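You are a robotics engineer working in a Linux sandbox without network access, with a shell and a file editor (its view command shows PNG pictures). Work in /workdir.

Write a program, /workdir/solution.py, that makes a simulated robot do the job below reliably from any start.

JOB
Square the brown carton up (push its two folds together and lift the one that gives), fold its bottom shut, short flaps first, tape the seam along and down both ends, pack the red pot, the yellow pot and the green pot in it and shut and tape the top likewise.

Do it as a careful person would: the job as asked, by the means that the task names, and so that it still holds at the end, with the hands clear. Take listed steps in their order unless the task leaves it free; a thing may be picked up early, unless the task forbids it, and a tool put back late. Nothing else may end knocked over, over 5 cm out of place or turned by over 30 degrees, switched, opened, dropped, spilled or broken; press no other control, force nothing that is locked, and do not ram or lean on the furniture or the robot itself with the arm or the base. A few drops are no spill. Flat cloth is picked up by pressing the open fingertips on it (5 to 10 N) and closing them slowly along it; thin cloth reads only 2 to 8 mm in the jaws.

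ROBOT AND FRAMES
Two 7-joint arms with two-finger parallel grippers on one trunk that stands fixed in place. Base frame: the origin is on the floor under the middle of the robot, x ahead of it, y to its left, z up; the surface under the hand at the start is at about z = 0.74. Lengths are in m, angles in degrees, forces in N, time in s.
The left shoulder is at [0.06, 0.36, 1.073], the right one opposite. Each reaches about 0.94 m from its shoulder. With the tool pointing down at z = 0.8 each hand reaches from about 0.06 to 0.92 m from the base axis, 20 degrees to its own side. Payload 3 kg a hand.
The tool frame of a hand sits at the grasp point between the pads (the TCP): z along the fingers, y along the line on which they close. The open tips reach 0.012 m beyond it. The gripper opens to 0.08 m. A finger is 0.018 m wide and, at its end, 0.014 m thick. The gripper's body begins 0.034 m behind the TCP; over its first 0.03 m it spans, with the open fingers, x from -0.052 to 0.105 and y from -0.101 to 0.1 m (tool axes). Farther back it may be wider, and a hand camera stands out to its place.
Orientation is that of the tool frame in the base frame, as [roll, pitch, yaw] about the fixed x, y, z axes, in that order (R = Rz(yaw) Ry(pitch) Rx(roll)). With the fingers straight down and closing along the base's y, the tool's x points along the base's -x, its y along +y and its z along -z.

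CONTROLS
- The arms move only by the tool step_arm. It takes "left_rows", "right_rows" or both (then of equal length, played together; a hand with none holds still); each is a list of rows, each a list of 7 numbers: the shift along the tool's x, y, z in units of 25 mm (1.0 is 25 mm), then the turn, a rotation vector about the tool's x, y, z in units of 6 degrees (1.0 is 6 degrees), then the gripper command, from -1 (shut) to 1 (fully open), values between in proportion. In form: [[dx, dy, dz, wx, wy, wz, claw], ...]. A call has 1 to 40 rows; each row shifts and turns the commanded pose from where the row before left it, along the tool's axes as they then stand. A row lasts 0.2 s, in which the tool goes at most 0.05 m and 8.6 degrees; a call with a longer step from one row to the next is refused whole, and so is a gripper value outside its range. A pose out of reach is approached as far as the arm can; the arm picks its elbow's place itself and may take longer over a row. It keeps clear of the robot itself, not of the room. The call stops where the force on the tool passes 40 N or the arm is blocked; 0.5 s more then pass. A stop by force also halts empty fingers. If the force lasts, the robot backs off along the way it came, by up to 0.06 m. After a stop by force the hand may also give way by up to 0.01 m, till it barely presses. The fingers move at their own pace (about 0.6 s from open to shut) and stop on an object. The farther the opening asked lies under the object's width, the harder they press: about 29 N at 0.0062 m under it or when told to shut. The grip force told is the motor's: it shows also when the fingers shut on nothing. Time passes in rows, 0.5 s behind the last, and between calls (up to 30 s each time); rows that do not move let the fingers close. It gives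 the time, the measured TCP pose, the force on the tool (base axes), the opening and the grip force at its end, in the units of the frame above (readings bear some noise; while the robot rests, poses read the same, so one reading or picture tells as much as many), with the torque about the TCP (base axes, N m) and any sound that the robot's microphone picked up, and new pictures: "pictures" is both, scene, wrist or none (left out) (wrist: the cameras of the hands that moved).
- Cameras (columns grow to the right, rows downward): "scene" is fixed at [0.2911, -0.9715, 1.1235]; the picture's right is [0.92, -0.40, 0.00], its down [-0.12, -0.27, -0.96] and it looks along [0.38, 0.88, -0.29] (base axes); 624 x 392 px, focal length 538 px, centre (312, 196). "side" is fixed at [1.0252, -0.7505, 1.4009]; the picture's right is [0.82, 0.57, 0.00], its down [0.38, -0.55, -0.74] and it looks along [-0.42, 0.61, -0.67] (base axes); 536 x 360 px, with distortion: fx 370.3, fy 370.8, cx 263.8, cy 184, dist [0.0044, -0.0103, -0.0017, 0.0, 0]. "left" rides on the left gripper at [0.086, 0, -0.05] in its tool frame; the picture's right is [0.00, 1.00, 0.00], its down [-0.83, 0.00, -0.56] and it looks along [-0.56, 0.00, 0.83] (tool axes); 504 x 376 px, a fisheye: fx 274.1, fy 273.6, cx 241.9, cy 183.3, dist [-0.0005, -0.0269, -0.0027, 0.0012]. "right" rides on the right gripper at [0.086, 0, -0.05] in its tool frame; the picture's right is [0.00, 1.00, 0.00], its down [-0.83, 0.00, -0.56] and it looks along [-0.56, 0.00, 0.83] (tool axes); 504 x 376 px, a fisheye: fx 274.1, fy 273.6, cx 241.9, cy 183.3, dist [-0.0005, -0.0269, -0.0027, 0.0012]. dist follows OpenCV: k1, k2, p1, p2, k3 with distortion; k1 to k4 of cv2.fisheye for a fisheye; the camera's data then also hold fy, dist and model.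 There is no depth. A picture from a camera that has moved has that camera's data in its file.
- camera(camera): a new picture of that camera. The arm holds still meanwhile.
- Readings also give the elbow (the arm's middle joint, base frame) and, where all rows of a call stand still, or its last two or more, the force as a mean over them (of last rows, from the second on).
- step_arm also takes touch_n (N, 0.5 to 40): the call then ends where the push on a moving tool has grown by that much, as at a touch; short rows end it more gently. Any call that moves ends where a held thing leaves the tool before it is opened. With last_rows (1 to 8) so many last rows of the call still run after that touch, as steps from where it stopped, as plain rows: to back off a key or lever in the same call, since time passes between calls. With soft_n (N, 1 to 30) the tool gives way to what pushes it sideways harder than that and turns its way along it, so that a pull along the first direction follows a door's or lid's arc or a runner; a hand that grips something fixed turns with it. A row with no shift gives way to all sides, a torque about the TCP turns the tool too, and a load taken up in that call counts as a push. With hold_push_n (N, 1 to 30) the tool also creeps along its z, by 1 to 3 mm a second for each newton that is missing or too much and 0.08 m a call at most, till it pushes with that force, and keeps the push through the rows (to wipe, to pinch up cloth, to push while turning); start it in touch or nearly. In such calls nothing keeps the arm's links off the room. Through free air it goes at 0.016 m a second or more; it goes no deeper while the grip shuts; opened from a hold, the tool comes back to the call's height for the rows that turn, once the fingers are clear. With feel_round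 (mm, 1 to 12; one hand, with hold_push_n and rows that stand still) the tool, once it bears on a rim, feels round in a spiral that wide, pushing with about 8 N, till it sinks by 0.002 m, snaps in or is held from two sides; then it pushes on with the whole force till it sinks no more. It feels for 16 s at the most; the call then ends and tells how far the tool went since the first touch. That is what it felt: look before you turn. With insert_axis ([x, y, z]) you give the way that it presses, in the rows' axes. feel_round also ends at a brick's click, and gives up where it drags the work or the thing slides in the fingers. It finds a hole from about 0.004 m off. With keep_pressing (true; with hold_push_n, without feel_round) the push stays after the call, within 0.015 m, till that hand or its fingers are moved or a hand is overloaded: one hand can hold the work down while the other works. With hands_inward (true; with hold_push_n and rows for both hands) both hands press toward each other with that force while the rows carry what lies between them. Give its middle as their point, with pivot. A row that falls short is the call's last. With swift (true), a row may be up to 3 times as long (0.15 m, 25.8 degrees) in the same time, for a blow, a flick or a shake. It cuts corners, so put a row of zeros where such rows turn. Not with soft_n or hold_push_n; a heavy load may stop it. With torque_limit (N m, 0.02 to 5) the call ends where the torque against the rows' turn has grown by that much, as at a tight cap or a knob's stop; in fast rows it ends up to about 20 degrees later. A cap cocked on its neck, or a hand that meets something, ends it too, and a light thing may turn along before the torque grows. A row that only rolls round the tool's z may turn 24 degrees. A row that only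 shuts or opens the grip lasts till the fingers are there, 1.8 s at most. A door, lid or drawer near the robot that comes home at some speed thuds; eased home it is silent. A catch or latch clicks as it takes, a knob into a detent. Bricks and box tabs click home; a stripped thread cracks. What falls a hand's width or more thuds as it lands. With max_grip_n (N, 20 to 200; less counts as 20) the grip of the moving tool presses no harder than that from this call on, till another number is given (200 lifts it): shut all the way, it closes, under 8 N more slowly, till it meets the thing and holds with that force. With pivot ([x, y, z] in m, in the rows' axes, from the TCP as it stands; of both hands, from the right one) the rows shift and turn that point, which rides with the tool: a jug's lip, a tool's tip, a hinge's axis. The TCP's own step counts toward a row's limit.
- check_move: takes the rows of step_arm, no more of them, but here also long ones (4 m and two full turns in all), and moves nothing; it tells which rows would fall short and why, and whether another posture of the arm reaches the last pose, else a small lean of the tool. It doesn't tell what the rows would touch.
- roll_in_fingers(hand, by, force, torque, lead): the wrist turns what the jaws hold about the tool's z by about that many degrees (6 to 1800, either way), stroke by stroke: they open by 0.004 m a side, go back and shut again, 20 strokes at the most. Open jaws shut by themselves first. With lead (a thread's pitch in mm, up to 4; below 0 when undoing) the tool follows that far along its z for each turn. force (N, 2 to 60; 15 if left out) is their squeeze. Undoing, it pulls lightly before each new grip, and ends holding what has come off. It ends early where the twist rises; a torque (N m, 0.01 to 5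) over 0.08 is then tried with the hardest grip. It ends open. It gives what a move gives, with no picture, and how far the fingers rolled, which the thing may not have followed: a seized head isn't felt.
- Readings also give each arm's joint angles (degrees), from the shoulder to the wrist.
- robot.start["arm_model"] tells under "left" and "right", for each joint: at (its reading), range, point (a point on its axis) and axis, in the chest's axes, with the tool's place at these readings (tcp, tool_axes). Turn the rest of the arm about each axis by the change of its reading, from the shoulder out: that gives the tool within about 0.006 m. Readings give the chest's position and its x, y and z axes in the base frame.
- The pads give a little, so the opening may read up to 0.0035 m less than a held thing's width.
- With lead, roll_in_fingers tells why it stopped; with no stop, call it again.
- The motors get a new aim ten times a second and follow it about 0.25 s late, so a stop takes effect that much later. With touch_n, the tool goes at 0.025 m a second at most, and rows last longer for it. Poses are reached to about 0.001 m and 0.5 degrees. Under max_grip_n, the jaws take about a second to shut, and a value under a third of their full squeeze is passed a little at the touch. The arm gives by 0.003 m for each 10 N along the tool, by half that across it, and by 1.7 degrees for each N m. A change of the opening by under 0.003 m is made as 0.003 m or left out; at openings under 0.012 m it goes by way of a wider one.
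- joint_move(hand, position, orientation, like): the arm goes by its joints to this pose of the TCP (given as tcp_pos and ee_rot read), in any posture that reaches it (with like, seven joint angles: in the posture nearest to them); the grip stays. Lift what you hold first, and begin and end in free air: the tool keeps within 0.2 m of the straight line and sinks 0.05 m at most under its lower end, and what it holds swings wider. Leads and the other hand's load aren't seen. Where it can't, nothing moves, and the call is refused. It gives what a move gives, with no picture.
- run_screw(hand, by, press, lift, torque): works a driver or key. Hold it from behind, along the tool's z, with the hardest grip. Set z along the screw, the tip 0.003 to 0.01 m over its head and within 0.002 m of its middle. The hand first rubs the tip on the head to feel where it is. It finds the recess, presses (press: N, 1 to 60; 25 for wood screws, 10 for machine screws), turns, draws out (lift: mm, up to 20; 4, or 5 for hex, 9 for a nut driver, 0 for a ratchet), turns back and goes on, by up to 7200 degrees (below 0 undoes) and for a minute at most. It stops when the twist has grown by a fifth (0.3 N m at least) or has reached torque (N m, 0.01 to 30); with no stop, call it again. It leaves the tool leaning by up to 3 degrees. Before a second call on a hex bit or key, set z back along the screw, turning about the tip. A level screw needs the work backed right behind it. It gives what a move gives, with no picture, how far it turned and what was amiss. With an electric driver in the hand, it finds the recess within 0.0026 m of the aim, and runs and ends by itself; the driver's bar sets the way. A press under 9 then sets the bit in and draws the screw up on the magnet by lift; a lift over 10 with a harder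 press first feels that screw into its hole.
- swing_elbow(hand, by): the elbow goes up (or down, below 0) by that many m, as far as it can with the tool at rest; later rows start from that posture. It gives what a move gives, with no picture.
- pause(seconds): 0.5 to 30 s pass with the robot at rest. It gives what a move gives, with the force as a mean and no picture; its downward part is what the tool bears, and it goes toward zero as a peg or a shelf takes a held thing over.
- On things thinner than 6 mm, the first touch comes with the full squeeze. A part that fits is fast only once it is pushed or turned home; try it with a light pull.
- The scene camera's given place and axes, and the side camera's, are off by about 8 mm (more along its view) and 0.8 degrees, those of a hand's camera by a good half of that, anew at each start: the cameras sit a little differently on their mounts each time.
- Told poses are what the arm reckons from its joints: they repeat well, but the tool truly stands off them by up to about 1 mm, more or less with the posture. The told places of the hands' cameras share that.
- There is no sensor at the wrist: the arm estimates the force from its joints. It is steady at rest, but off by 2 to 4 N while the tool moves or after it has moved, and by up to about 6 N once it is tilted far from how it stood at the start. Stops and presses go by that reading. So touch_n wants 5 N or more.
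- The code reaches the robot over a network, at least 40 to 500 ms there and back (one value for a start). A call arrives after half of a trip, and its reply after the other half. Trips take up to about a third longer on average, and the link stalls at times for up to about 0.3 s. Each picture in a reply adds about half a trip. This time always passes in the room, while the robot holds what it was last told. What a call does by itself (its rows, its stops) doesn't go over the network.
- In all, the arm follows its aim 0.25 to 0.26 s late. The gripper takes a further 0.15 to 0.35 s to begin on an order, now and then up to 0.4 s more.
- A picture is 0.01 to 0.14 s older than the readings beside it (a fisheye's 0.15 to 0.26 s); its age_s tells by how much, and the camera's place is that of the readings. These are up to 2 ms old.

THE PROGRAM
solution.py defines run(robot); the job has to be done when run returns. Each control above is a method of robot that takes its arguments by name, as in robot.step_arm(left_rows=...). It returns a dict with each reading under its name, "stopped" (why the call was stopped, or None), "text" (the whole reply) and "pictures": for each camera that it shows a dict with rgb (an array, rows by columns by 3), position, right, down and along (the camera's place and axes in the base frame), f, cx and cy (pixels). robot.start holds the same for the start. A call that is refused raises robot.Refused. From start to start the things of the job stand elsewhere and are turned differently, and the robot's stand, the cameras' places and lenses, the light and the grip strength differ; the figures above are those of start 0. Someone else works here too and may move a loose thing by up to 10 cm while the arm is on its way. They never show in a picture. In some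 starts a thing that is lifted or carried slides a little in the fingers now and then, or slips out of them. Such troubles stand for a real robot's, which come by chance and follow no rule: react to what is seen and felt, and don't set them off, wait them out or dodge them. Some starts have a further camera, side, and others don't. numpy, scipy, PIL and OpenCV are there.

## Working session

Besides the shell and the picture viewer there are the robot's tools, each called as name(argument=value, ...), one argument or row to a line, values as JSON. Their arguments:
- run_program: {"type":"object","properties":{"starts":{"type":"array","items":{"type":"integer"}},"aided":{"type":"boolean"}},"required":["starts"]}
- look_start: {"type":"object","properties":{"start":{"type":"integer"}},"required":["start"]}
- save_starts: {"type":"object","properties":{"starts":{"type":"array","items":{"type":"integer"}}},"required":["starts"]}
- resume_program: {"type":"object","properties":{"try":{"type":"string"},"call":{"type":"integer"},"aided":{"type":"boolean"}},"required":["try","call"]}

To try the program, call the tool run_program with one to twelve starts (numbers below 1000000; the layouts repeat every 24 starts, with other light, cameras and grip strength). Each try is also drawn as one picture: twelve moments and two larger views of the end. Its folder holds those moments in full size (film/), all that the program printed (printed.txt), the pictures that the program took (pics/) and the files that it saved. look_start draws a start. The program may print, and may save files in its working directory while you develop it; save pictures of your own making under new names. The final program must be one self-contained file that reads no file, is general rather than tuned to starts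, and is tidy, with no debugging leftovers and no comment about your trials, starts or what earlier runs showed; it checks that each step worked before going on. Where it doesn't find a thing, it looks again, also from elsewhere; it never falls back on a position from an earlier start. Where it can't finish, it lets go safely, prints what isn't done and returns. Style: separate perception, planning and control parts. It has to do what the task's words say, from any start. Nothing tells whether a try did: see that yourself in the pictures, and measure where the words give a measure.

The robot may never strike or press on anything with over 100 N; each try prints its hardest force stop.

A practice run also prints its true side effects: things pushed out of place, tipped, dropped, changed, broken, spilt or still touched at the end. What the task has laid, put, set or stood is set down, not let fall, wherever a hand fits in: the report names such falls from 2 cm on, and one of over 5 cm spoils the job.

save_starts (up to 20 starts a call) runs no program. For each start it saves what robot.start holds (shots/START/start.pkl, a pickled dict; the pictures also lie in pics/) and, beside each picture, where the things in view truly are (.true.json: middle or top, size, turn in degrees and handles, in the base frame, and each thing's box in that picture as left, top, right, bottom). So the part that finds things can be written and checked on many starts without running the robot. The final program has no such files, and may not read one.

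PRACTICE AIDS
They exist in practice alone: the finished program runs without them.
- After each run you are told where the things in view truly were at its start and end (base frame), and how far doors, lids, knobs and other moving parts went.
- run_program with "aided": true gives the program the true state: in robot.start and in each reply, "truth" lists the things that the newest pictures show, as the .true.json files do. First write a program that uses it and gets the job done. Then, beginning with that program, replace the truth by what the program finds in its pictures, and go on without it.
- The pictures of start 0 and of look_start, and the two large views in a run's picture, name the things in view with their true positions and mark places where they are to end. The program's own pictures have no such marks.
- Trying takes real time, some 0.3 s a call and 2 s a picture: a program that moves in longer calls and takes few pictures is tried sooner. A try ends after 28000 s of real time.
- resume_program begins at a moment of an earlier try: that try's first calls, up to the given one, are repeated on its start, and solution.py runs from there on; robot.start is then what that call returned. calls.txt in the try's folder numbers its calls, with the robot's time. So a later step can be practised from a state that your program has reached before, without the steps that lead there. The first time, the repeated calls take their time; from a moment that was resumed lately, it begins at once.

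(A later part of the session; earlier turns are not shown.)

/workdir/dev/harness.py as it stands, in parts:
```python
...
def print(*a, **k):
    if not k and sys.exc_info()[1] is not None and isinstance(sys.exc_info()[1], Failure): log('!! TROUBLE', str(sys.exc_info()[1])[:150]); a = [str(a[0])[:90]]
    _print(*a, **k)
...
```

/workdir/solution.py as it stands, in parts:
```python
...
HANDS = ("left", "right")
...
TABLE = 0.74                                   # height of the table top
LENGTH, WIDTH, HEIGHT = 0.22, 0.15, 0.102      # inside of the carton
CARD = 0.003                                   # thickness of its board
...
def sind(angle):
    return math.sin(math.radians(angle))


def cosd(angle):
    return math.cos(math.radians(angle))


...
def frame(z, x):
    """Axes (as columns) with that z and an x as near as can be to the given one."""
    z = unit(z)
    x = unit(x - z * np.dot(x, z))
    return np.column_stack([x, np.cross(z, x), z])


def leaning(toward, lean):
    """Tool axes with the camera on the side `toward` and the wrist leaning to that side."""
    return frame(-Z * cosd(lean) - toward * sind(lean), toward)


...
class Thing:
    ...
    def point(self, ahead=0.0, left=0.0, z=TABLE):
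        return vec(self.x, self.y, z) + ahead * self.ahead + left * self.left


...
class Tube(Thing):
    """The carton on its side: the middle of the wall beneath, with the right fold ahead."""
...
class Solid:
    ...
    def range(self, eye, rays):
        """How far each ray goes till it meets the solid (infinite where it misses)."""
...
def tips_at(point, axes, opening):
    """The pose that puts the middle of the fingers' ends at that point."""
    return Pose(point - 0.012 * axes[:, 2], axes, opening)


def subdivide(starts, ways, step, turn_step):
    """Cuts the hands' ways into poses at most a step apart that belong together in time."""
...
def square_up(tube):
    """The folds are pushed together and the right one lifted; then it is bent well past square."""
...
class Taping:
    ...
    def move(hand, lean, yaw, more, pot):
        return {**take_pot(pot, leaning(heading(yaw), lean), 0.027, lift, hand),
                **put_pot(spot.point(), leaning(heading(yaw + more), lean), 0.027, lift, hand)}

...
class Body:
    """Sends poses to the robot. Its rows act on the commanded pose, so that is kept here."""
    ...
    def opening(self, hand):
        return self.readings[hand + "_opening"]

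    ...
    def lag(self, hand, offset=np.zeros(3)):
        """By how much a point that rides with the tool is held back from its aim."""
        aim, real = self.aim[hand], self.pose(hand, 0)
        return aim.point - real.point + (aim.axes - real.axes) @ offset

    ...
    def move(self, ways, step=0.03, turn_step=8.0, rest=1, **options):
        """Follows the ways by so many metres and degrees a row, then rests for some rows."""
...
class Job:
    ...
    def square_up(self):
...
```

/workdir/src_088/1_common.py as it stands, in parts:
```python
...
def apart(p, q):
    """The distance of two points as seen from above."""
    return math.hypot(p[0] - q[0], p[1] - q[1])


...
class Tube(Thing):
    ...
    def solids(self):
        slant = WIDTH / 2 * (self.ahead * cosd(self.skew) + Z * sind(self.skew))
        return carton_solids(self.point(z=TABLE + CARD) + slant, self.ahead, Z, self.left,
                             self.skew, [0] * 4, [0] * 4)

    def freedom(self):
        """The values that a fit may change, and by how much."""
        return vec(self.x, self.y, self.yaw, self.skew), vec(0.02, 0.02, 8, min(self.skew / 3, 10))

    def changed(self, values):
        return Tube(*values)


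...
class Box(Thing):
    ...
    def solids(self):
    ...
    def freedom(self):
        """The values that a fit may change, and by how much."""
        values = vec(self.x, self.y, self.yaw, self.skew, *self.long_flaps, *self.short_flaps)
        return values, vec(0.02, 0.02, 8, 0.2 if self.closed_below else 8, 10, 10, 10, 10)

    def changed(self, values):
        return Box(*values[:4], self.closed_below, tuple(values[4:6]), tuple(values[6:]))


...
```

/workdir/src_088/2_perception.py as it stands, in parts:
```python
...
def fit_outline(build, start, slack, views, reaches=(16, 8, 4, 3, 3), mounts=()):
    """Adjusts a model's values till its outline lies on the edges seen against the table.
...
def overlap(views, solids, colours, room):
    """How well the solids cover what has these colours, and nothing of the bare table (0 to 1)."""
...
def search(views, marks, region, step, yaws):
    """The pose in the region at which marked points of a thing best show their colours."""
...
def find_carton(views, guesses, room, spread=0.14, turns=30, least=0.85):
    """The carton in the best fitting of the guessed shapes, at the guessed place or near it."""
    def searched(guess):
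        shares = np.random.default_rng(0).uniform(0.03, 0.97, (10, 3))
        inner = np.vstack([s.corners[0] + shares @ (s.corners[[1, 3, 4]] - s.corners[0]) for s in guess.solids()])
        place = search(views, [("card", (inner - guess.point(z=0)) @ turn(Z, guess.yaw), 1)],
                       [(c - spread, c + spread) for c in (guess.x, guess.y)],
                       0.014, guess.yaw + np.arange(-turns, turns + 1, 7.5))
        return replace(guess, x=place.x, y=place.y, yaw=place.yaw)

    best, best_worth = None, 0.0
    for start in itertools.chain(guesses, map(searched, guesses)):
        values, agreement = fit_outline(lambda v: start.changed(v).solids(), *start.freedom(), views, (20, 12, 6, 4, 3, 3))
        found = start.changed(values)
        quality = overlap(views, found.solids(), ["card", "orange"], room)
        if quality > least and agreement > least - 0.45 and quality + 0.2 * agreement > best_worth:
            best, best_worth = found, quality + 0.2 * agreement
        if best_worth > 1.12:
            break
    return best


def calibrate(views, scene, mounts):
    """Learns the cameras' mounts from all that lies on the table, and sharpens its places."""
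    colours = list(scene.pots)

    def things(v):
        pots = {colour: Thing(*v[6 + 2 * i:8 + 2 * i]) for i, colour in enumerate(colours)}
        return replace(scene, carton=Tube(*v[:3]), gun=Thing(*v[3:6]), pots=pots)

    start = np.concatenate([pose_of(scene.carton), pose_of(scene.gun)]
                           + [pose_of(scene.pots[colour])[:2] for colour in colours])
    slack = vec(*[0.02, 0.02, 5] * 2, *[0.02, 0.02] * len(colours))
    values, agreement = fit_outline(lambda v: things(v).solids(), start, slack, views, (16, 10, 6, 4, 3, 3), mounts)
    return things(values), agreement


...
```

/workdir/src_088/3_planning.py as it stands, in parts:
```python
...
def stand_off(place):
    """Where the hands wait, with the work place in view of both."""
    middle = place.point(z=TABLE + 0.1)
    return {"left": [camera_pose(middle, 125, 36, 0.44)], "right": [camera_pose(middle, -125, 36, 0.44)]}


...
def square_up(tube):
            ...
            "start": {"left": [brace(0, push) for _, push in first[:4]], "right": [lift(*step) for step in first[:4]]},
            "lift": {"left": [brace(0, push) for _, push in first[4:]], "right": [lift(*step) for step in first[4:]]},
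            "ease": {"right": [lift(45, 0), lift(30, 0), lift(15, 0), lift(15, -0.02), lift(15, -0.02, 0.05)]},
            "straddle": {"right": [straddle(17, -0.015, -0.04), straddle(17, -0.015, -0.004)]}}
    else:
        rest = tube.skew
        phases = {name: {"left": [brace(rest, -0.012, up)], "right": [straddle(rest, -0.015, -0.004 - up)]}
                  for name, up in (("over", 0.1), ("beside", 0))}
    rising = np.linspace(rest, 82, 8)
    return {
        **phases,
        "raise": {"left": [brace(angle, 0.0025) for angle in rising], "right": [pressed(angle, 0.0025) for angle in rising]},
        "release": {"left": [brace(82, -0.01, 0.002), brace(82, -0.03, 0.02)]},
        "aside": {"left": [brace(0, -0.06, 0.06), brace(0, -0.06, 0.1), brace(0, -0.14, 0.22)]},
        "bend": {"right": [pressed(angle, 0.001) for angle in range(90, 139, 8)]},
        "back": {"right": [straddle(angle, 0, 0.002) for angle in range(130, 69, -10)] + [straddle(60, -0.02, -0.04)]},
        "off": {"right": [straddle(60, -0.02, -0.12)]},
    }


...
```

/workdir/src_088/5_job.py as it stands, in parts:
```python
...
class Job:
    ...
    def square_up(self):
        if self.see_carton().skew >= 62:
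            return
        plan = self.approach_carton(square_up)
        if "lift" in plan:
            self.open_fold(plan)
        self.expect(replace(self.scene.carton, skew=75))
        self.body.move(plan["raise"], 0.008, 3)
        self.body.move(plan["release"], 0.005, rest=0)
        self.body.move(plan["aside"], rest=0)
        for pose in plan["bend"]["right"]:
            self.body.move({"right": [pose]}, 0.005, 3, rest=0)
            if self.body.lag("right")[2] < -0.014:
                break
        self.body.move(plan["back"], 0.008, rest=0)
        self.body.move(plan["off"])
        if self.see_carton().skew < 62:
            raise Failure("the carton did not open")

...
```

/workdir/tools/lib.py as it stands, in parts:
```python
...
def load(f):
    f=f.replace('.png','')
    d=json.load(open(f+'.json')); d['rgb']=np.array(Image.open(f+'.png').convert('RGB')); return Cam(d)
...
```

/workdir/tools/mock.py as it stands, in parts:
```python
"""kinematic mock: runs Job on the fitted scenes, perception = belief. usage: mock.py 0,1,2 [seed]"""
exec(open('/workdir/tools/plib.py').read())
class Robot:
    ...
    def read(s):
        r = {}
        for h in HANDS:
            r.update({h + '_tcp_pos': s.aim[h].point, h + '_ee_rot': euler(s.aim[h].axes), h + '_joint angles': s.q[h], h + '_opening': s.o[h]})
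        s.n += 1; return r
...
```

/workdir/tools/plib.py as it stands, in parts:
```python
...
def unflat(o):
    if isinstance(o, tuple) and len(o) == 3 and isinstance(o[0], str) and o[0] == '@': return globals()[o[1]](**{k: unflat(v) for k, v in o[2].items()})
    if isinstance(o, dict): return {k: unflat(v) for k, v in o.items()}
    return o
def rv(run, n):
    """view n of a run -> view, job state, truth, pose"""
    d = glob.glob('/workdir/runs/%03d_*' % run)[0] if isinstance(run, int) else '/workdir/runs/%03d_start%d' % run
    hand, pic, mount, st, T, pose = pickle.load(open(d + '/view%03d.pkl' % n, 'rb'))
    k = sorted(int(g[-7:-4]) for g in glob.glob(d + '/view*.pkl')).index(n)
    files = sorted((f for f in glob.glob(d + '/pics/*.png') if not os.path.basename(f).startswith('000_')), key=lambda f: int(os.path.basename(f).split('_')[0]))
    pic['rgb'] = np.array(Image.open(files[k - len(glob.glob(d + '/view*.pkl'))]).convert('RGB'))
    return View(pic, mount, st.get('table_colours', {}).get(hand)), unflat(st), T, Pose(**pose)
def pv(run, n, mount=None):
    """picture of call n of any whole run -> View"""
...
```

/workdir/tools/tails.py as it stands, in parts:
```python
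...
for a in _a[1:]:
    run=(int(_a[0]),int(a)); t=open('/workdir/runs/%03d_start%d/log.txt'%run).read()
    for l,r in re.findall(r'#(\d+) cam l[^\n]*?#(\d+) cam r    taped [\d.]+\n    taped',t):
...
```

resume_program(
  try="090_start121",
  call=124,
  aided=true,
)

```text
start 121: the program crashed; ended at 193 s after 4 calls; force stops 1, the hardest at 40 N; side effects: mail carton right is still touched; mail carton back is still touched; mail carton left is still touched; picture: runs/093_start121/film.png
truly, at the start (base frame, m): brown carton middle [0.736, -0.131, 0.742], turned -88.0 degrees; red pot middle [0.787, 0.044, 0.76], turned 31.0 degrees; brown carton inside top [0.692, -0.132, 0.818], turned -88.0 degrees; yellow pot middle [0.673, 0.036, 0.76], turned -179.0 degrees; green pot middle [0.786, 0.161, 0.76], turned 45.0 degrees; brown carton back bottom flap middle [0.654, -0.284, 0.751], turned to 0.0 degrees (shut 90.0, open 0.0); brown carton right bottom flap middle [0.659, -0.319, 0.744], turned to -0.0 degrees (shut 90.0, open 0.0); brown carton front bottom flap middle [0.647, -0.134, 0.742], turned to 0.0 degrees (shut 90.0, open 0.0); brown carton back wall middle [0.742, -0.28, 0.751], turned to 178.0 degrees (shut 90.0, open 0.0); brown carton left bottom flap middle [0.65, -0.099, 0.748], turned to 0.0 degrees (shut 90.0, open 0.0); brown carton right wall middle [0.744, -0.316, 0.744], turned to 2.0 degrees (shut 90.0, open 0.0); brown carton left wall middle [0.735, -0.095, 0.748], turned to 2.0 degrees (shut 90.0, open 0.0); brown carton back top flap middle [0.831, -0.277, 0.751], turned to 0.0 degrees (shut 90.0, open 0.0); brown carton right top flap middle [0.829, -0.312, 0.744], turned to -0.0 degrees (shut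 90.0, open 0.0); brown carton front top flap middle [0.825, -0.127, 0.742], turned to 0.0 degrees (shut 90.0, open 0.0); red tape gun middle [0.785, -0.493, 0.769], turned -10.0 degrees
truly, at the end (base frame, m): brown carton middle [0.668, -0.079, 0.742], turned -90.0 degrees; red pot middle [0.844, 0.24, 0.76], turned 31.0 degrees; brown carton inside top [0.624, -0.079, 0.819], turned -90.0 degrees; yellow pot middle [0.619, 0.21, 0.76], turned -179.0 degrees; green pot middle [0.814, 0.15, 0.76], turned 45.0 degrees; brown carton left wall middle [0.668, 0.011, 0.816], turned to 72.9 degrees (shut 90.0, open 0.0); brown carton back wall middle [0.668, -0.123, 0.889], turned to 107.1 degrees (shut 90.0, open 0.0); brown carton right wall middle [0.668, -0.213, 0.816], turned to 72.9 degrees (shut 90.0, open 0.0); brown carton left bottom flap middle [0.583, 0.011, 0.816], turned to 0.0 degrees (shut 90.0, open 0.0); brown carton left top flap middle [0.753, 0.011, 0.816], turned to 0.0 degrees (shut 90.0, open 0.0); brown carton back top flap middle [0.757, -0.123, 0.889], turned to 0.0 degrees (shut 90.0, open 0.0); brown carton back bottom flap middle [0.579, -0.123, 0.889], turned to 0.0 degrees (shut 90.0, open 0.0); brown carton right top flap middle [0.753, -0.213, 0.815], turned to -0.0 degrees (shut 90.0, open 0.0); brown carton right bottom flap middle [0.583, -0.213, 0.815], turned to -0.0 degrees (shut 90.0, open 0.0); brown carton front bottom flap middle [0.579, -0.079, 0.742], turned to 0.1 degrees (shut 90.0, open 0.0); brown carton front top flap middle [0.757, -0.079, 0.742], turned to 0.1 degrees (shut 90.0, open 0.0)
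truly, parts that move: brown carton back bottom flap turns from 90 (shut) to 0 (open) degrees: 0 at the start, 0 to 0 on the way, 0 at the end; brown carton right bottom flap turns from 90 (shut) to 0 (open) degrees: -0 at the start, -0 to -0 on the way, -0 at the end; brown carton front bottom flap turns from 90 (shut) to 0 (open) degrees: 0 at the start, 0 to 0.1 on the way, 0.1 at the end; brown carton back wall turns from 90 (shut) to 0 (open) degrees: 178 at the start, 106.9 to 178 on the way, 107.1 at the end; brown carton left bottom flap turns from 90 (shut) to 0 (open) degrees: 0 at the start, 0 to 0 on the way, 0 at the end; brown carton right wall turns from 90 (shut) to 0 (open) degrees: 2 at the start, 2 to 73.1 on the way, 72.9 at the end; brown carton left wall turns from 90 (shut) to 0 (open) degrees: 2 at the start, 2 to 73.1 on the way, 72.9 at the end; brown carton back top flap turns from 90 (shut) to 0 (open) degrees: 0 at the start, 0 to 0 on the way, 0 at the end
Tube(x=np.float64(0.6658), y=np.float64(-0.08095640433139015), yaw=-90.0, skew=2.3) [-0.7     0.1436  0.3   ] [ 0.     -0.      0.2941]
0 l lag[-0.7  0.1  0.3] F[2.8, -0.4, 0.4] r lag[ 0.  -0.   0.3] F[-0.5, -0.8, -0.4] [([0.666, -0.085, 0.742], 0, None), ([0.666, -0.267, 0.764], None, 17.2)]
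21 l lag[-1.5 -4.   0.6] F[-0.9, 8.7, -0.4] r lag[-1.7  5.9 -7.1] F[-5.3, -11.0, 16.0] [([0.667, -0.079, 0.745], 2, None), ([0.668, -0.214, 0.814], None, 73.1)]
Traceback (most recent call last):
  File "solution.py", line 2108, in run
    b.move({h: p[k:k + 1] for h, p in paths.items()}, 0.0081, 3.1, rest=0); show(k + 1)
    ~~~~~~^^^^^^^^^^^^^^^^^^^^^^^^^^^^^^^^^^^^^^^^^^^^^^^^^^^^^^^^^^^^^^^^
  File "solution.py", line 1500, in move
    self.call("step_arm", **{hand + "_rows": [self.row(*pair) for pair in zip(part, part[1:])]
    ~~~~~~~~~^^^^^^^^^^^^^^^^^^^^^^^^^^^^^^^^^^^^^^^^^^^^^^^^^^^^^^^^^^^^^^^^^^^^^^^^^^^^^^^^^
  File "solution.py", line 1485, in call
    raise (Touch if "as much as was asked" in trouble else Failure)(f"a move was cut short: {trouble}")
<run_path>.Failure: a move was cut short: stopped in row 1 (right hand): the force on the tool passed its limit at 40 N (the readings are from after the stop); the commanded pose is now the measured one
```

```bash
cd /workdir; cat > /tmp/y2.py <<'E'
np.set_printoptions(precision=4, suppress=True, linewidth=200)
def run(robot):
    b = Body(robot)
    t = tube = Tube(0.6658, -0.080956, -90)
    plan = square_up(t)
    b.aim = {'left': plan['lift']['left'][-1], 'right': plan['straddle']['right'][-1]}
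    way = tube.ahead
    fold, hinge = tube.point(-LENGTH / 2, z=TABLE + CARD), tube.point(LENGTH / 2, z=TABLE + CARD)
    def brace(angle, push, up=0.0):
        lean = np.interp(angle, (30, 40, 60), (0, 5, 20))
        axes = leaning(-way, lean)
        tip = fold + (push - 0.0058 * sind(lean)) * way + (0.018 * sind(lean) - 0.0015 + up) * Z
        return tips_at(tip + 0.009 * axes[:, 0], axes, 0.05)
    def straddle(angle, push, down=0.0):
        axes = frame(-Z * cosd(LEAN) - way * sind(LEAN), -tube.left)
        ridge = hinge + WIDTH * (way * cosd(angle) + Z * sind(angle)) + CARD * Z
        depth = OP * sind(LEAN)
        out = CARD * sind(angle) - depth * math.tan(math.radians(min(LEAN, 90 - angle)))
        return tips_at(ridge - (depth + down) * Z + (out - push) * way + OP / 2 * axes[:, 1], axes, OP)
    def pressed(angle, push):
        return straddle(angle, push, np.interp(angle, (17, 40, 65, 82, 110, 138), (-0.004, 0, 0.002, 0.009, 0.009, 0.003)))
    def show(k):
        r = robot.camera(camera='scene'); T = {t['name']: t for t in r['truth']}
        print(k, *['%s%s F%s' % (h[0], (b.lag(h) * 1000).round(1), np.round(b.readings[h + '_wrist_force'])) for h in HANDS], 'T', b.readings['right_wrist_torque'][0], T['brown carton']['centre'][1:], T['brown carton']['tilt'], T['brown carton right wall']['now'])
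        return T['brown carton right wall']['now']
    rest = 17
    for LEAN, OP, top in ((15, 0.08, 62), (10, 0.08, 66), (15, 0.06, 70), (10, 0.08, 82)):
        print(LEAN, OP, rest)
        b.move({'left': [brace(rest, 0.0025)], 'right': [straddle(rest, -0.015, -0.004)]}, 0.01)
        rising = np.linspace(rest, top, 8)
        for part in (rising[:6], rising[6:7], rising[7:]):
            b.move({'left': [brace(a, 0.0025) for a in part], 'right': [pressed(a, 0.0025) for a in part]}, 0.008, 3, rest=0); show(round(part[-1]))
        if top == 82: break
        back = np.linspace(top, 14, 8)
        b.move({'left': [brace(a, 0.0025) for a in back], 'right': [straddle(a, 0, -0.004) for a in back[:-1]] + [straddle(14, -0.015, -0.03)]}, 0.01)
        rest = show('rest')
E
cat src/[1-5]_*.py /tmp/y2.py > solution.py
```

```text
(no output)
```

resume_program(
  try="090_start121",
  call=124,
  aided=true,
)

```text
start 121: the program ran to its end; ended at 236 s after 34 calls; force stops 0; side effects: mail carton right is still touched; mail carton back is still touched; mail carton left is still touched; picture: runs/094_start121/film.png
truly, at the start (base frame, m): brown carton middle [0.736, -0.131, 0.742], turned -88.0 degrees; red pot middle [0.787, 0.044, 0.76], turned 31.0 degrees; brown carton inside top [0.692, -0.132, 0.818], turned -88.0 degrees; yellow pot middle [0.673, 0.036, 0.76], turned -179.0 degrees; green pot middle [0.786, 0.161, 0.76], turned 45.0 degrees; brown carton back bottom flap middle [0.654, -0.284, 0.751], turned to 0.0 degrees (shut 90.0, open 0.0); brown carton right bottom flap middle [0.659, -0.319, 0.744], turned to -0.0 degrees (shut 90.0, open 0.0); brown carton front bottom flap middle [0.647, -0.134, 0.742],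 turned to 0.0 degrees (shut 90.0, open 0.0); brown carton back wall middle [0.742, -0.28, 0.751], turned to 178.0 degrees (shut 90.0, open 0.0); brown carton left bottom flap middle [0.65, -0.099, 0.748], turned to 0.0 degrees (shut 90.0, open 0.0); brown carton right wall middle [0.744, -0.316, 0.744], turned to 2.0 degrees (shut 90.0, open 0.0); brown carton left wall middle [0.735, -0.095, 0.748], turned to 2.0 degrees (shut 90.0, open 0.0); brown carton back top flap middle [0.831, -0.277, 0.751], turned to 0.0 degrees (shut 90.0, open 0.0); brown carton right top flap middle [0.829, -0.312, 0.744], turned to -0.0 degrees (shut 90.0, open 0.0); brown carton front top flap middle [0.825, -0.127, 0.742], turned to 0.0 degrees (shut 90.0, open 0.0); red tape gun middle [0.785, -0.493, 0.769], turned -10.0 degrees
truly, at the end (base frame, m): brown carton middle [0.668, -0.081, 0.742], turned -90.0 degrees; red pot middle [0.844, 0.24, 0.76], turned 31.0 degrees; yellow pot middle [0.619, 0.21, 0.76], turned -179.0 degrees; green pot middle [0.814, 0.15, 0.76], turned 45.0 degrees; brown carton left wall middle [0.668, 0.019, 0.818], turned to 80.6 degrees (shut 90.0, open 0.0); brown carton back wall middle [0.668, -0.105, 0.893], turned to 99.4 degrees (shut 90.0, open 0.0); brown carton right wall middle [0.668, -0.205, 0.817], turned to 80.6 degrees (shut 90.0, open 0.0); brown carton left top flap middle [0.753, 0.019, 0.818], turned to 0.0 degrees (shut 90.0, open 0.0); brown carton left bottom flap middle [0.583, 0.019, 0.818], turned to 0.0 degrees (shut 90.0, open 0.0); brown carton back top flap middle [0.757, -0.105, 0.893], turned to 0.0 degrees (shut 90.0, open 0.0); brown carton back bottom flap middle [0.579, -0.105, 0.893], turned to 0.0 degrees (shut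 90.0, open 0.0); brown carton right top flap middle [0.753, -0.205, 0.817], turned to -0.0 degrees (shut 90.0, open 0.0); brown carton right bottom flap middle [0.583, -0.205, 0.817], turned to -0.0 degrees (shut 90.0, open 0.0); brown carton front top flap middle [0.757, -0.081, 0.742], turned to 0.1 degrees (shut 90.0, open 0.0); brown carton front bottom flap middle [0.579, -0.081, 0.742], turned to 0.2 degrees (shut 90.0, open 0.0); red tape gun middle [0.785, -0.493, 0.769], turned -10.0 degrees
truly, parts that move: brown carton back bottom flap turns from 90 (shut) to 0 (open) degrees: 0 at the start, 0 to 0 on the way, 0 at the end; brown carton right bottom flap turns from 90 (shut) to 0 (open) degrees: -0 at the start, -0 to -0 on the way, -0 at the end; brown carton front bottom flap turns from 90 (shut) to 0 (open) degrees: 0 at the start, 0 to 0.2 on the way, 0.2 at the end; brown carton back wall turns from 90 (shut) to 0 (open) degrees: 178 at the start, 99.4 to 178 on the way, 99.4 at the end; brown carton left bottom flap turns from 90 (shut) to 0 (open) degrees: 0 at the start, 0 to 0 on the way, 0 at the end; brown carton right wall turns from 90 (shut) to 0 (open) degrees: 2 at the start, 2 to 80.6 on the way, 80.6 at the end; brown carton left wall turns from 90 (shut) to 0 (open) degrees: 2 at the start, 2 to 80.6 on the way, 80.6 at the end; brown carton back top flap turns from 90 (shut) to 0 (open) degrees: 0 at the start, 0 to 0 on the way, 0 at the end
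15 0.08 17
49 l[-1.5 -2.5  0.5] F[ 0.  6. -0.] r[-0.8  4.2 -3.2] F[-2. -8.  7.] T -0.01 [-0.08, 0.744] 1 50.0
56 l[-1.5 -2.9  0.6] F[-1.  6.  0.] r[-1.1  3.8 -3.9] F[-0. -8.  8.] T 0.1 [-0.079, 0.744] 1 56.7
62 l[-1.  -2.9  0.6] F[ 2.  3. -1.] r[-1.5  3.7 -4.6] F[-3. -8. 10.] T 0.22 [-0.079, 0.745] 2 63.4
rest l[-0.8  0.3 -0.5] F[-0.  1.  1.] r[ 0.4 -0.6  0.2] F[-1.  0. -1.] T 0.1 [-0.085, 0.742] 0 21.8
10 0.08 21.8
53 l[-2.  -3.2  0.7] F[-1.  4.  0.] r[-1.5  3.3 -3. ] F[-2. -7.  5.] T 0.1 [-0.079, 0.744] 1 54.0
60 l[-1.6 -3.   0.5] F[-0.  4. -1.] r[-1.3  2.6 -4.2] F[-0. -7.  6.] T 0.12 [-0.079, 0.744] 1 60.8
66 l[-1.6 -3.1  0.6] F[-1.  4.  1.] r[-1.6  2.8 -5.3] F[-2. -8.  9.] T 0.22 [-0.079, 0.745] 1 67.3
rest l[-0.8  0.6 -0.6] F[2. 1. 0.] r[ 0.2 -0.9  0.2] F[-1.  1. -1.] T -0.03 [-0.085, 0.742] 0 22.7
15 0.06 22.7
56 l[-1.5 -2.4  0.5] F[ 0.  6. -1.] r[-1.5  2.5 -3.3] F[-1. -6.  8.] T 0.06 [-0.08, 0.744] 1 57.5
63 l[-1.3 -2.2  0.7] F[-1.  5.  2.] r[-1.7  2.2 -4.2] F[-1. -7.  9.] T 0.16 [-0.08, 0.744] 1 64.7
70 l[-1.4 -2.4  0.7] F[0. 5. 0.] r[-1.8  2.6 -6.1] F[-4. -8. 12.] T 0.25 [-0.08, 0.745] 2 71.4
rest l[-0.7  0.3 -0.6] F[ 1. -1.  0.] r[-0.2 -0.1  0.6] F[-1.  0. -1.] T 0.03 [-0.085, 0.742] 0 23.0
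10 0.08 23.0
65 l[-1.1 -2.5  0.8] F[-1.  6. -1.] r[-1.6  2.8 -4.9] F[-1. -6.  9.] T 0.1 [-0.079, 0.744] 1 66.4
74 l[-2.  -4.5  0.7] F[-0.  8. -1.] r[-1.9  3.7 -6.9] F[ -1. -10.  13.] T 0.56 [-0.08, 0.742] 0 73.6
82 l[-3.8 -8.6 -1.5] F[-1. 20.  1.] r[-3.2  6.9 -9.1] F[ -2. -15.  16.] T 0.42 [-0.081, 0.742] 0 80.6
```

```bash
cd /workdir; cat > /tmp/y2.py <<'E'
np.set_printoptions(precision=4, suppress=True, linewidth=200)
def run(robot):
    b = Body(robot)
    t = Tube(0.6658, -0.08095640433139015, -90)
    plan = square_up(t)
    b.aim = {'left': plan['lift']['left'][-1], 'right': plan['straddle']['right'][-1]}
    paths = subdivide(b.aim, plan["raise"], 0.008, 3)
    def show(k):
        r = robot.camera(camera='scene'); T = {t['name']: t for t in r['truth']}
        print(k, *['%s%s F%s' % (h[0], (b.lag(h) * 1000).round(1), np.round(b.readings[h + '_wrist_force'])) for h in HANDS], 'T', b.readings['right_wrist_torque'][0], 'o', b.opening('right'), T['brown carton right wall']['now'], T['brown carton right wall']['pivot'][1:], T['brown carton left wall']['pivot'][1:])
    show(0)
    b.move({h: p[:21] for h, p in paths.items()}, 0.0081, 3.1, rest=0); show(21)
    fine = subdivide(b.aim, {h: p[21:23] for h, p in paths.items()}, 0.002, 3)
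    for k in range(len(fine['left'])):
        try: b.move({h: p[k:k + 1] for h, p in fine.items()}, 0.0081, 3.1, rest=0); show(k + 1)
        except Failure: show('stop'); return
E
cat src/[1-5]_*.py /tmp/y2.py > solution.py
```

```text
(no output)
```

resume_program(
  try="090_start121",
  call=124,
  aided=true,
)

```text
start 121: the program ran to its end; ended at 202 s after 19 calls; force stops 0; side effects: mail carton right is still touched; mail carton back is still touched; mail carton left is still touched; picture: runs/095_start121/film.png
truly, at the start (base frame, m): brown carton middle [0.736, -0.131, 0.742], turned -88.0 degrees; red pot middle [0.787, 0.044, 0.76], turned 31.0 degrees; brown carton inside top [0.692, -0.132, 0.818], turned -88.0 degrees; yellow pot middle [0.673, 0.036, 0.76], turned -179.0 degrees; green pot middle [0.786, 0.161, 0.76], turned 45.0 degrees; brown carton back bottom flap middle [0.654, -0.284, 0.751], turned to 0.0 degrees (shut 90.0, open 0.0); brown carton right bottom flap middle [0.659, -0.319, 0.744], turned to -0.0 degrees (shut 90.0, open 0.0); brown carton front bottom flap middle [0.647, -0.134, 0.742], turned to 0.0 degrees (shut 90.0, open 0.0); brown carton back wall middle [0.742, -0.28, 0.751], turned to 178.0 degrees (shut 90.0, open 0.0); brown carton left bottom flap middle [0.65, -0.099, 0.748], turned to 0.0 degrees (shut 90.0, open 0.0); brown carton right wall middle [0.744, -0.316, 0.744], turned to 2.0 degrees (shut 90.0, open 0.0); brown carton left wall middle [0.735, -0.095, 0.748], turned to 2.0 degrees (shut 90.0, open 0.0); brown carton back top flap middle [0.831, -0.277, 0.751], turned to 0.0 degrees (shut 90.0, open 0.0); brown carton right top flap middle [0.829, -0.312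, 0.744], turned to -0.0 degrees (shut 90.0, open 0.0); brown carton front top flap middle [0.825, -0.127, 0.742], turned to 0.0 degrees (shut 90.0, open 0.0); red tape gun middle [0.785, -0.493, 0.769], turned -10.0 degrees
truly, at the end (base frame, m): brown carton middle [0.668, -0.081, 0.742], turned -90.0 degrees; red pot middle [0.844, 0.24, 0.76], turned 31.0 degrees; brown carton inside top [0.623, -0.081, 0.818], turned -90.0 degrees; yellow pot middle [0.619, 0.21, 0.76], turned -179.0 degrees; green pot middle [0.814, 0.15, 0.76], turned 45.0 degrees; brown carton left wall middle [0.668, 0.014, 0.817], turned to 76.8 degrees (shut 90.0, open 0.0); brown carton back wall middle [0.668, -0.115, 0.891], turned to 103.2 degrees (shut 90.0, open 0.0); brown carton right wall middle [0.669, -0.209, 0.816], turned to 76.8 degrees (shut 90.0, open 0.0); brown carton left bottom flap middle [0.583, 0.014, 0.817], turned to 0.0 degrees (shut 90.0, open 0.0); brown carton left top flap middle [0.752, 0.015, 0.817], turned to 0.0 degrees (shut 90.0, open 0.0); brown carton back bottom flap middle [0.579, -0.115, 0.892], turned to 0.0 degrees (shut 90.0, open 0.0); brown carton back top flap middle [0.757, -0.114, 0.891], turned to 0.0 degrees (shut 90.0, open 0.0); brown carton right bottom flap middle [0.584, -0.21, 0.816], turned to -0.0 degrees (shut 90.0, open 0.0); brown carton right top flap middle [0.753, -0.209, 0.816], turned to -0.0 degrees (shut 90.0, open 0.0); brown carton front bottom flap middle [0.579, -0.081, 0.742], turned to 0.1 degrees (shut 90.0, open 0.0); brown carton front top flap middle [0.757, -0.08, 0.742], turned to 0.1 degrees (shut 90.0, open 0.0)
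truly, parts that move: brown carton back bottom flap turns from 90 (shut) to 0 (open) degrees: 0 at the start, 0 to 0 on the way, 0 at the end; brown carton right bottom flap turns from 90 (shut) to 0 (open) degrees: -0 at the start, -0 to -0 on the way, -0 at the end; brown carton front bottom flap turns from 90 (shut) to 0 (open) degrees: 0 at the start, 0 to 0.1 on the way, 0.1 at the end; brown carton back wall turns from 90 (shut) to 0 (open) degrees: 178 at the start, 103.2 to 178 on the way, 103.2 at the end; brown carton left bottom flap turns from 90 (shut) to 0 (open) degrees: 0 at the start, 0 to 0 on the way, 0 at the end; brown carton right wall turns from 90 (shut) to 0 (open) degrees: 2 at the start, 2 to 76.8 on the way, 76.8 at the end; brown carton left wall turns from 90 (shut) to 0 (open) degrees: 2 at the start, 2 to 76.8 on the way, 76.8 at the end; brown carton back top flap turns from 90 (shut) to 0 (open) degrees: 0 at the start, 0 to 0 on the way, 0 at the end
0 l[-0.7  0.1  0.3] F[ 3. -0.  0.] r[ 0.  -0.   0.3] F[-0. -1. -0.] T 0.13 o 0.08 17.2 [-0.195, 0.743] [-0.118, 0.788]
21 l[-1.5 -4.   0.6] F[-1.  9. -0.] r[-1.7  5.9 -7.1] F[ -5. -11.  16.] T 0.09 o 0.08 73.1 [-0.189, 0.743] [-0.016, 0.892]
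1 l[-1.6 -4.5  0.6] F[-1. 10. -0.] r[-2.2  5.8 -7.2] F[ -4. -11.  15.] T 0.2 o 0.08 73.6 [-0.189, 0.743] [-0.014, 0.892]
2 l[-1.8 -4.8  0.6] F[-1. 10.  0.] r[-1.8  5.9 -7.1] F[ -2. -11.  14.] T 0.44 o 0.08 74.0 [-0.189, 0.743] [-0.013, 0.891]
3 l[-1.9 -5.   0.6] F[-1. 10. -0.] r[-2.2  6.3 -6.9] F[ -2. -10.  14.] T 0.39 o 0.08 74.2 [-0.189, 0.743] [-0.012, 0.891]
4 l[-2.  -4.7  0.6] F[-0. 10. -1.] r[-2.3  5.5 -6.8] F[ -3. -10.  15.] T 0.39 o 0.08 74.9 [-0.191, 0.743] [-0.01, 0.888]
5 l[-2.  -5.   0.6] F[-1. 10. -1.] r[-2.4  6.8 -7. ] F[ -2. -10.  15.] T 0.4 o 0.08 75.2 [-0.191, 0.743] [-0.009, 0.889]
6 l[-1.9 -5.3  0.4] F[-2. 12. -0.] r[-2.4  7.2 -7.2] F[ -3. -11.  14.] T 0.38 o 0.08 75.7 [-0.191, 0.743] [-0.007, 0.889]
7 l[-2.  -5.7  0.3] F[-2. 12. -0.] r[-2.2  7.6 -7.3] F[ -2. -12.  15.] T 0.31 o 0.08 76.2 [-0.191, 0.743] [-0.006, 0.889]
8 l[-2.2 -6.   0.4] F[-2. 14. -0.] r[-2.5  7.9 -7.5] F[ -4. -14.  15.] T 0.32 o 0.0803 76.8 [-0.191, 0.743] [-0.005, 0.89]
```

```bash
cd /workdir; cat > /tmp/a.py <<'E'
__name__='x'; exec(open('/workdir/tools/plib.py').read())
R=(90,121)
st=unflat(pickle.load(open('runs/091_start121/state03.pkl','rb'))[4]); M=st['mounts']; room=st['scene'].room
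for a,b in ((133,134),(141,142),(159,160)):
    V=[pv(R,a,M['left']),pv(R,b,M['right'])]
    for skew in (75,2.3,17,40):
        start=Tube(0.6658,-0.081,-90,skew) if a==133 else Tube(0.668,-0.113,-90,skew)
        for rep in range(2):
            values, agreement = fit_outline(lambda v: start.changed(v).solids(), *start.freedom(), V, (20, 12, 6, 4, 3, 3))
            found = start.changed(values)
            q=overlap(V, found.solids(), ["card", "orange"], room)
            print(a,skew,rep,values,'agree %.2f q %.3f worth %.3f'%(agreement,q,q+.2*agreement)); start=found
E
python3 /tmp/a.py
```

```text
133 75 0 [  0.6636  -0.1168 -90.4533  86.685 ] agree 0.93 q 0.678 worth 0.865
133 75 1 [  0.6634  -0.1169 -90.4905  86.8232] agree 0.89 q 0.678 worth 0.857
133 2.3 0 [  0.6973  -0.113  -90.4678   2.4903] agree 0.86 q 0.960 worth 1.132
133 2.3 1 [  0.6977  -0.113  -90.62     2.5896] agree 0.87 q 0.958 worth 1.131
133 17 0 [  0.6686  -0.1124 -90.8409  19.8787] agree 1.00 q 0.988 worth 1.188
133 17 1 [  0.6685  -0.1124 -90.8559  19.9541] agree 1.00 q 0.988 worth 1.188
133 40 0 [  0.6683  -0.1124 -90.9018  20.1457] agree 0.99 q 0.988 worth 1.187
133 40 1 [  0.6685  -0.1124 -90.8557  19.9597] agree 1.00 q 0.988 worth 1.188
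141 75 0 [  0.6635  -0.1169 -90.5304  86.6795] agree 0.87 q 0.678 worth 0.852
141 75 1 [  0.6633  -0.1169 -90.5252  86.7676] agree 0.87 q 0.679 worth 0.853
141 2.3 0 [  0.6974  -0.1131 -90.4703   2.4818] agree 0.86 q 0.958 worth 1.131
141 2.3 1 [  0.6983  -0.1128 -90.7858   2.5548] agree 0.85 q 0.955 worth 1.126
141 17 0 [  0.6687  -0.1124 -90.8175  19.83  ] agree 0.99 q 0.987 worth 1.186
141 17 1 [  0.6686  -0.1124 -90.8398  19.9146] agree 0.99 q 0.987 worth 1.186
141 40 0 [  0.6684  -0.1124 -90.8819  20.1044] agree 0.99 q 0.987 worth 1.185
141 40 1 [  0.6686  -0.1124 -90.8415  19.932 ] agree 0.99 q 0.987 worth 1.186
159 75 0 [  0.6642  -0.1168 -90.5331  86.3918] agree 0.91 q 0.676 worth 0.859
159 75 1 [  0.6642  -0.1169 -90.4773  86.5277] agree 0.91 q 0.676 worth 0.859
159 2.3 0 [  0.6968  -0.1132 -90.3875   2.4759] agree 0.83 q 0.961 worth 1.128
159 2.3 1 [  0.6969  -0.1132 -90.4775   2.5926] agree 0.85 q 0.961 worth 1.132
159 17 0 [  0.6681  -0.1125 -90.818   20.0391] agree 0.99 q 0.989 worth 1.187
159 17 1 [  0.668   -0.1125 -90.8368  20.1233] agree 0.99 q 0.989 worth 1.187
159 40 0 [  0.6679  -0.1125 -90.8719  20.2974] agree 0.99 q 0.989 worth 1.187
159 40 1 [  0.668   -0.1125 -90.8391  20.1261] agree 0.99 q 0.989 worth 1.187
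```

```bash
cd /workdir; python3 - <<'E'
import re
p='src/2_perception.py'; s=open(p).read()
old=s[s.index("    best, best_worth = None, 0.0\n    for start in itertools.chain"):s.index("def calibrate")]
new='''    best, best_worth = None, 0.0
    for starts in (guesses, map(searched, guesses)):
        for start in starts:
            values, agreement = fit_outline(lambda v: start.changed(v).solids(), *start.freedom(), views, (20, 12, 6, 4, 3, 3))
            found = start.changed(values)
            quality = overlap(views, found.solids(), ["card", "orange"], room)
            if quality > least and agreement > least - 0.45 and quality + 0.2 * agreement > best_worth + 0.02:
                best, best_worth = found, quality + 0.2 * agreement
        if best_worth > 1.12:
            break
    return best


'''
s=s.replace(old,new).replace('"""The carton in the best fitting of the guessed shapes, at the guessed place or near it."""','"""The carton in the best fitting of the guessed shapes (the likeliest first), there or near by."""')
open(p,'w').write(s)
p='src/3_planning.py'; s=open(p).read()
s=s.replace("np.interp(angle, (17, 40, 65, 82, 110, 138), (-0.004, 0, 0.002, 0.009, 0.009, 0.003))","np.interp(angle, (17, 40, 77, 82, 110, 138), (-0.004, 0, 0.002, 0.009, 0.009, 0.003))")
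old=s[s.index("    rising = np.linspace(rest, 82, 8)"):s.index('        "release": {"left": [brace(82')]
new='''    for name, angles in (("raise", np.linspace(rest, 68, 7)), ("square", (77, 82))):
        phases[name] = {"left": [brace(angle, 0.0025) for angle in angles], "right": [pressed(angle, 0.0025) for angle in angles]}
    return {
        **phases,
'''
s=s.replace(old,new); open(p,'w').write(s)
p='src/5_job.py'; s=open(p).read()
s=s.replace('''        self.body.move(plan["raise"], 0.008, 3)
''','''        self.body.move(plan["raise"], 0.008, 3, rest=0)
        self.body.move(plan["square"], 0.0025)
''')
open(p,'w').write(s)
E
diff -r src src_088 | grep -c '^<'
cat > /tmp/b.py <<'E'
__name__='x'; exec(open('/workdir/tools/plib.py').read())
import re
def fmt(t):
    if t is None: return 'None'
    return type(t).__name__[0] + '(' + ' '.join(('%.4f' if k in 'xy' else '%.1f') % v if np.isscalar(v) else '/'.join('%.0f' % a for a in v) for k, v in vars(t).items()) + ')'
n=0
for d in sorted(glob.glob('/workdir/runs/0%s_start*'%sys.argv[1])):
    R=(int(sys.argv[1]),int(d.split('start')[1])); t0=time.time(); c=0
    for l in open(d+'/log.txt'):
        m=re.search(r'#(\d+) cam l #(\d+) cam r(?: ov[\d.]+)+ +find_carton (\S+\(.*?\))',l)
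        if not m: continue
        a,b=int(m[1]),int(m[2]); va,st,T,_=rv(R,a); vb=rv(R,b)[0]; sc=st['scene']
        if sc is None or st['place'] is None: continue
        if apart(_.point, stand_off(st['place'])['left'][0].point)>0.01: continue
        guesses=[g for g in (sc.carton,st['former']) if g]
        if isinstance(guesses[0], Tube): guesses += [replace(guesses[0], skew=skew) for skew in (2.3, 17, 40, 75) if abs(skew - guesses[0].skew) > 8]
        f=fmt(find_carton([va,vb],guesses,sc.room)); c+=1
        if f!=m[3]: print(R,a,m[3],'->',f,l.split('|')[1][:150].strip())
    print(R,c,'%.0fs'%(time.time()-t0),flush=True)
E
(OMP_NUM_THREADS=1 python3 /tmp/b.py 88 > /tmp/b88.txt 2>&1 &) ; OMP_NUM_THREADS=1 timeout 550 python3 /tmp/b.py 89 > /tmp/b89.txt 2>&1; sleep 5; cat /tmp/b88.txt /tmp/b89.txt | cut -c1-260
```

```text
13
(88, 48) 17 7s
(88, 50) 17 7s
(88, 53) 17 7s
(88, 57) 16 6s
(88, 58) 16 6s
(88, 60) 16 6s
(88, 61) 16 6s
(88, 64) 219 B(0.6137 -0.1052 -19.3 90.2 0.0 57/88 92/92) -> B(0.6141 -0.1060 -19.2 89.1 0.0 52/50 92/92) front [0.641, -0.034, 0.866] yaw 161.0 tilt 90 M [ 0.615  -0.1065  0.917 ] bb=53 fb=53 lb=88 rb=88 rw=89
(88, 64) 12 4s
(88, 65) 16 6s
(88, 70) 16 6s
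(88, 73) 16 6s
(88, 75) 16 6s
(89, 100) 16 6s
(89, 102) 16 6s
(89, 103) 16 6s
(89, 104) 15 6s
(89, 107) 15 6s
(89, 110) 16 6s
(89, 111) 17 7s
(89, 114) 15 5s
(89, 115) 252 B(0.6155 -0.0589 -18.1 89.3 0.0 87/88 92/92) -> B(0.6154 -0.0583 -18.0 89.9 0.0 53/51 92/92) front [0.64, 0.014, 0.866] yaw 162.0 tilt 90 M [ 0.616  -0.0585  0.917 ] bb=53 fb=53 lb=88 rb=88 rw=90
(89, 115) 19 7s
(89, 116) 15 6s
(89, 117) 15 6s
(89, 119) 17 6s
```

```bash
cd /workdir; for s in 124 125; do echo $s; awk '{t=$2; printf "%s:%s:%s ", $1, t, substr($4,1,1)} END{print ""}' runs/090_start$s/calls.txt | cut -c1-10 ; cat runs/090_start$s/printed.txt | cut -c1-100; done; grep -h "left the tool" runs/0[5-8]*/log.txt | grep FAIL | wc -l; grep -B1 -A6 "FAIL.*left the tool" runs/0[5-8]*/log.txt | grep -E "FAIL|MOVED" | cut -c1-250 | head -50
```

```text
124
1:2.0:s 2:
A move was cut short: stopped in row 4 (left hand): the held thing left the tool; the commanded pose
The pots are packed, and the carton is taped at its bottom and its top.
125
1:1.9:s 2:
A move was cut short: stopped (left hand): the held thing left the tool; the commanded pose is now t
A move was cut short: stopped (left hand): the held thing left the tool; the commanded pose is now t
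The pots are packed, and the carton is taped at its bottom and its top.
17
runs/056_start33/log.txt: INHAND green  [-5.  0.  4.] tilt 0 #83 cam l  #84 FAIL step_arm a move was cut short: stopped in row 4 (left hand): the held thing left the tool; the commanded pose is now the measured one
runs/060_start33/log.txt: INHAND red po [-8. -0.  2.] tilt 0 #60 cam l  #61 FAIL step_arm a move was cut short: stopped in row 3 (left hand): the held thing left the tool; the commanded pose is now the measured one
runs/060_start33/log.txt: INHAND red ta [-29.  17.   0.] tilt 0 #233 cam r  #234 FAIL step_arm a move was cut short: stopped in row 7 (right hand): the held thing left the tool; the commanded pose is now the measured one
runs/060_start33/log.txt: INHAND red po [-8.  0. 12.] tilt 0 #531 cam l  #532 FAIL step_arm a move was cut short: stopped in row 5 (left hand): the held thing left the tool; the commanded pose is now the measured one
runs/060_start33/log.txt-FAILED 10 pack the red pot
runs/063_start26/log.txt: INHAND yellow [-8. -0. 11.] tilt 0 #315 cam l  #316 FAIL step_arm a move was cut short: stopped in row 5 (left hand): the held thing left the tool; the commanded pose is now the measured one
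runs/063_start31/log.txt: INHAND red ta [-29.  17.   1.] tilt 0 #225 cam r  #226 FAIL step_arm a move was cut short: stopped in row 4 (right hand): the held thing left the tool; the commanded pose is now the measured one
runs/063_start31/log.txt: INHAND red ta [-29.  17.   0.] tilt 0 #268 cam r  #269 FAIL step_arm a move was cut short: stopped in row 9 (right hand): the held thing left the tool; the commanded pose is now the measured one
runs/063_start31/log.txt: INHAND red po [-7.  0. 13.] tilt 0 #380 cam l  #381 FAIL step_arm a move was cut short: stopped in row 8 (left hand): the held thing left the tool; the commanded pose is now the measured one
runs/063_start31/log.txt: INHAND red ta [-30.  16.   1.] tilt 0 #538 cam r  #539 FAIL step_arm a move was cut short: stopped in row 11 (right hand): the held thing left the tool; the commanded pose is now the measured one
runs/063_start32/log.txt:  #158 FAIL step_arm a move was cut short: stopped in row 4 (right hand): the held thing left the tool; the commanded pose is now the measured one
runs/063_start34/log.txt: INHAND yellow [-7.  0. 13.] tilt 0 #525 cam l  #526 FAIL step_arm a move was cut short: stopped in row 5 (left hand): the held thing left the tool; the commanded pose is now the measured one
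runs/063_start39/log.txt: INHAND green  [-4.  0. 15.] tilt 0 #380 cam l  #381 FAIL step_arm a move was cut short: stopped in row 5 (left hand): the held thing left the tool; the commanded pose is now the measured one
runs/088_start53/log.txt:  #368 FAIL step_arm a move was cut short: stopped in row 6 (left hand): the held thing left the tool; the commanded pose is now the measured one
runs/088_start64/log.txt-  #211 FAIL joint_move the robot refused a move: it found no way there; nothing moved REFUSED right {'left': [35.0, 26.0, 9.0, 104.0, -5.0, 50.0, 27.0], 'right': [-15.0, 55.0, -7.0, 67.0, 7.0, 59.0, -39.0]} [-54.0, 47.0, 69.0
runs/088_start64/log.txt:  #213 FAIL joint_move a move was cut short: stopped (right hand): the held thing left the tool; the commanded pose is now the measured one REFUSED right {'left': [35.0, 26.0, 9.0, 103.0, -5.0, 50.0, 26.0], 'right': [-49.0, 4
runs/088_start65/log.txt:  #306 FAIL step_arm a move was cut short: stopped in row 6 (left hand): the held thing left the tool; the commanded pose is now the measured one
runs/088_start73/log.txt:  #347 FAIL step_arm a move was cut short: stopped in row 6 (left hand): the held thing left the tool; the commanded pose is now the measured one
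runs/089_start115/log.txt:  #246 FAIL joint_move a move was cut short: stopped (right hand): the held thing left the tool; the commanded pose is now the measured one REFUSED right {'left': [14.0, 24.0, 28.0, 110.0, -15.0, 49.0, 30.0], 'right': [-6.0,
```

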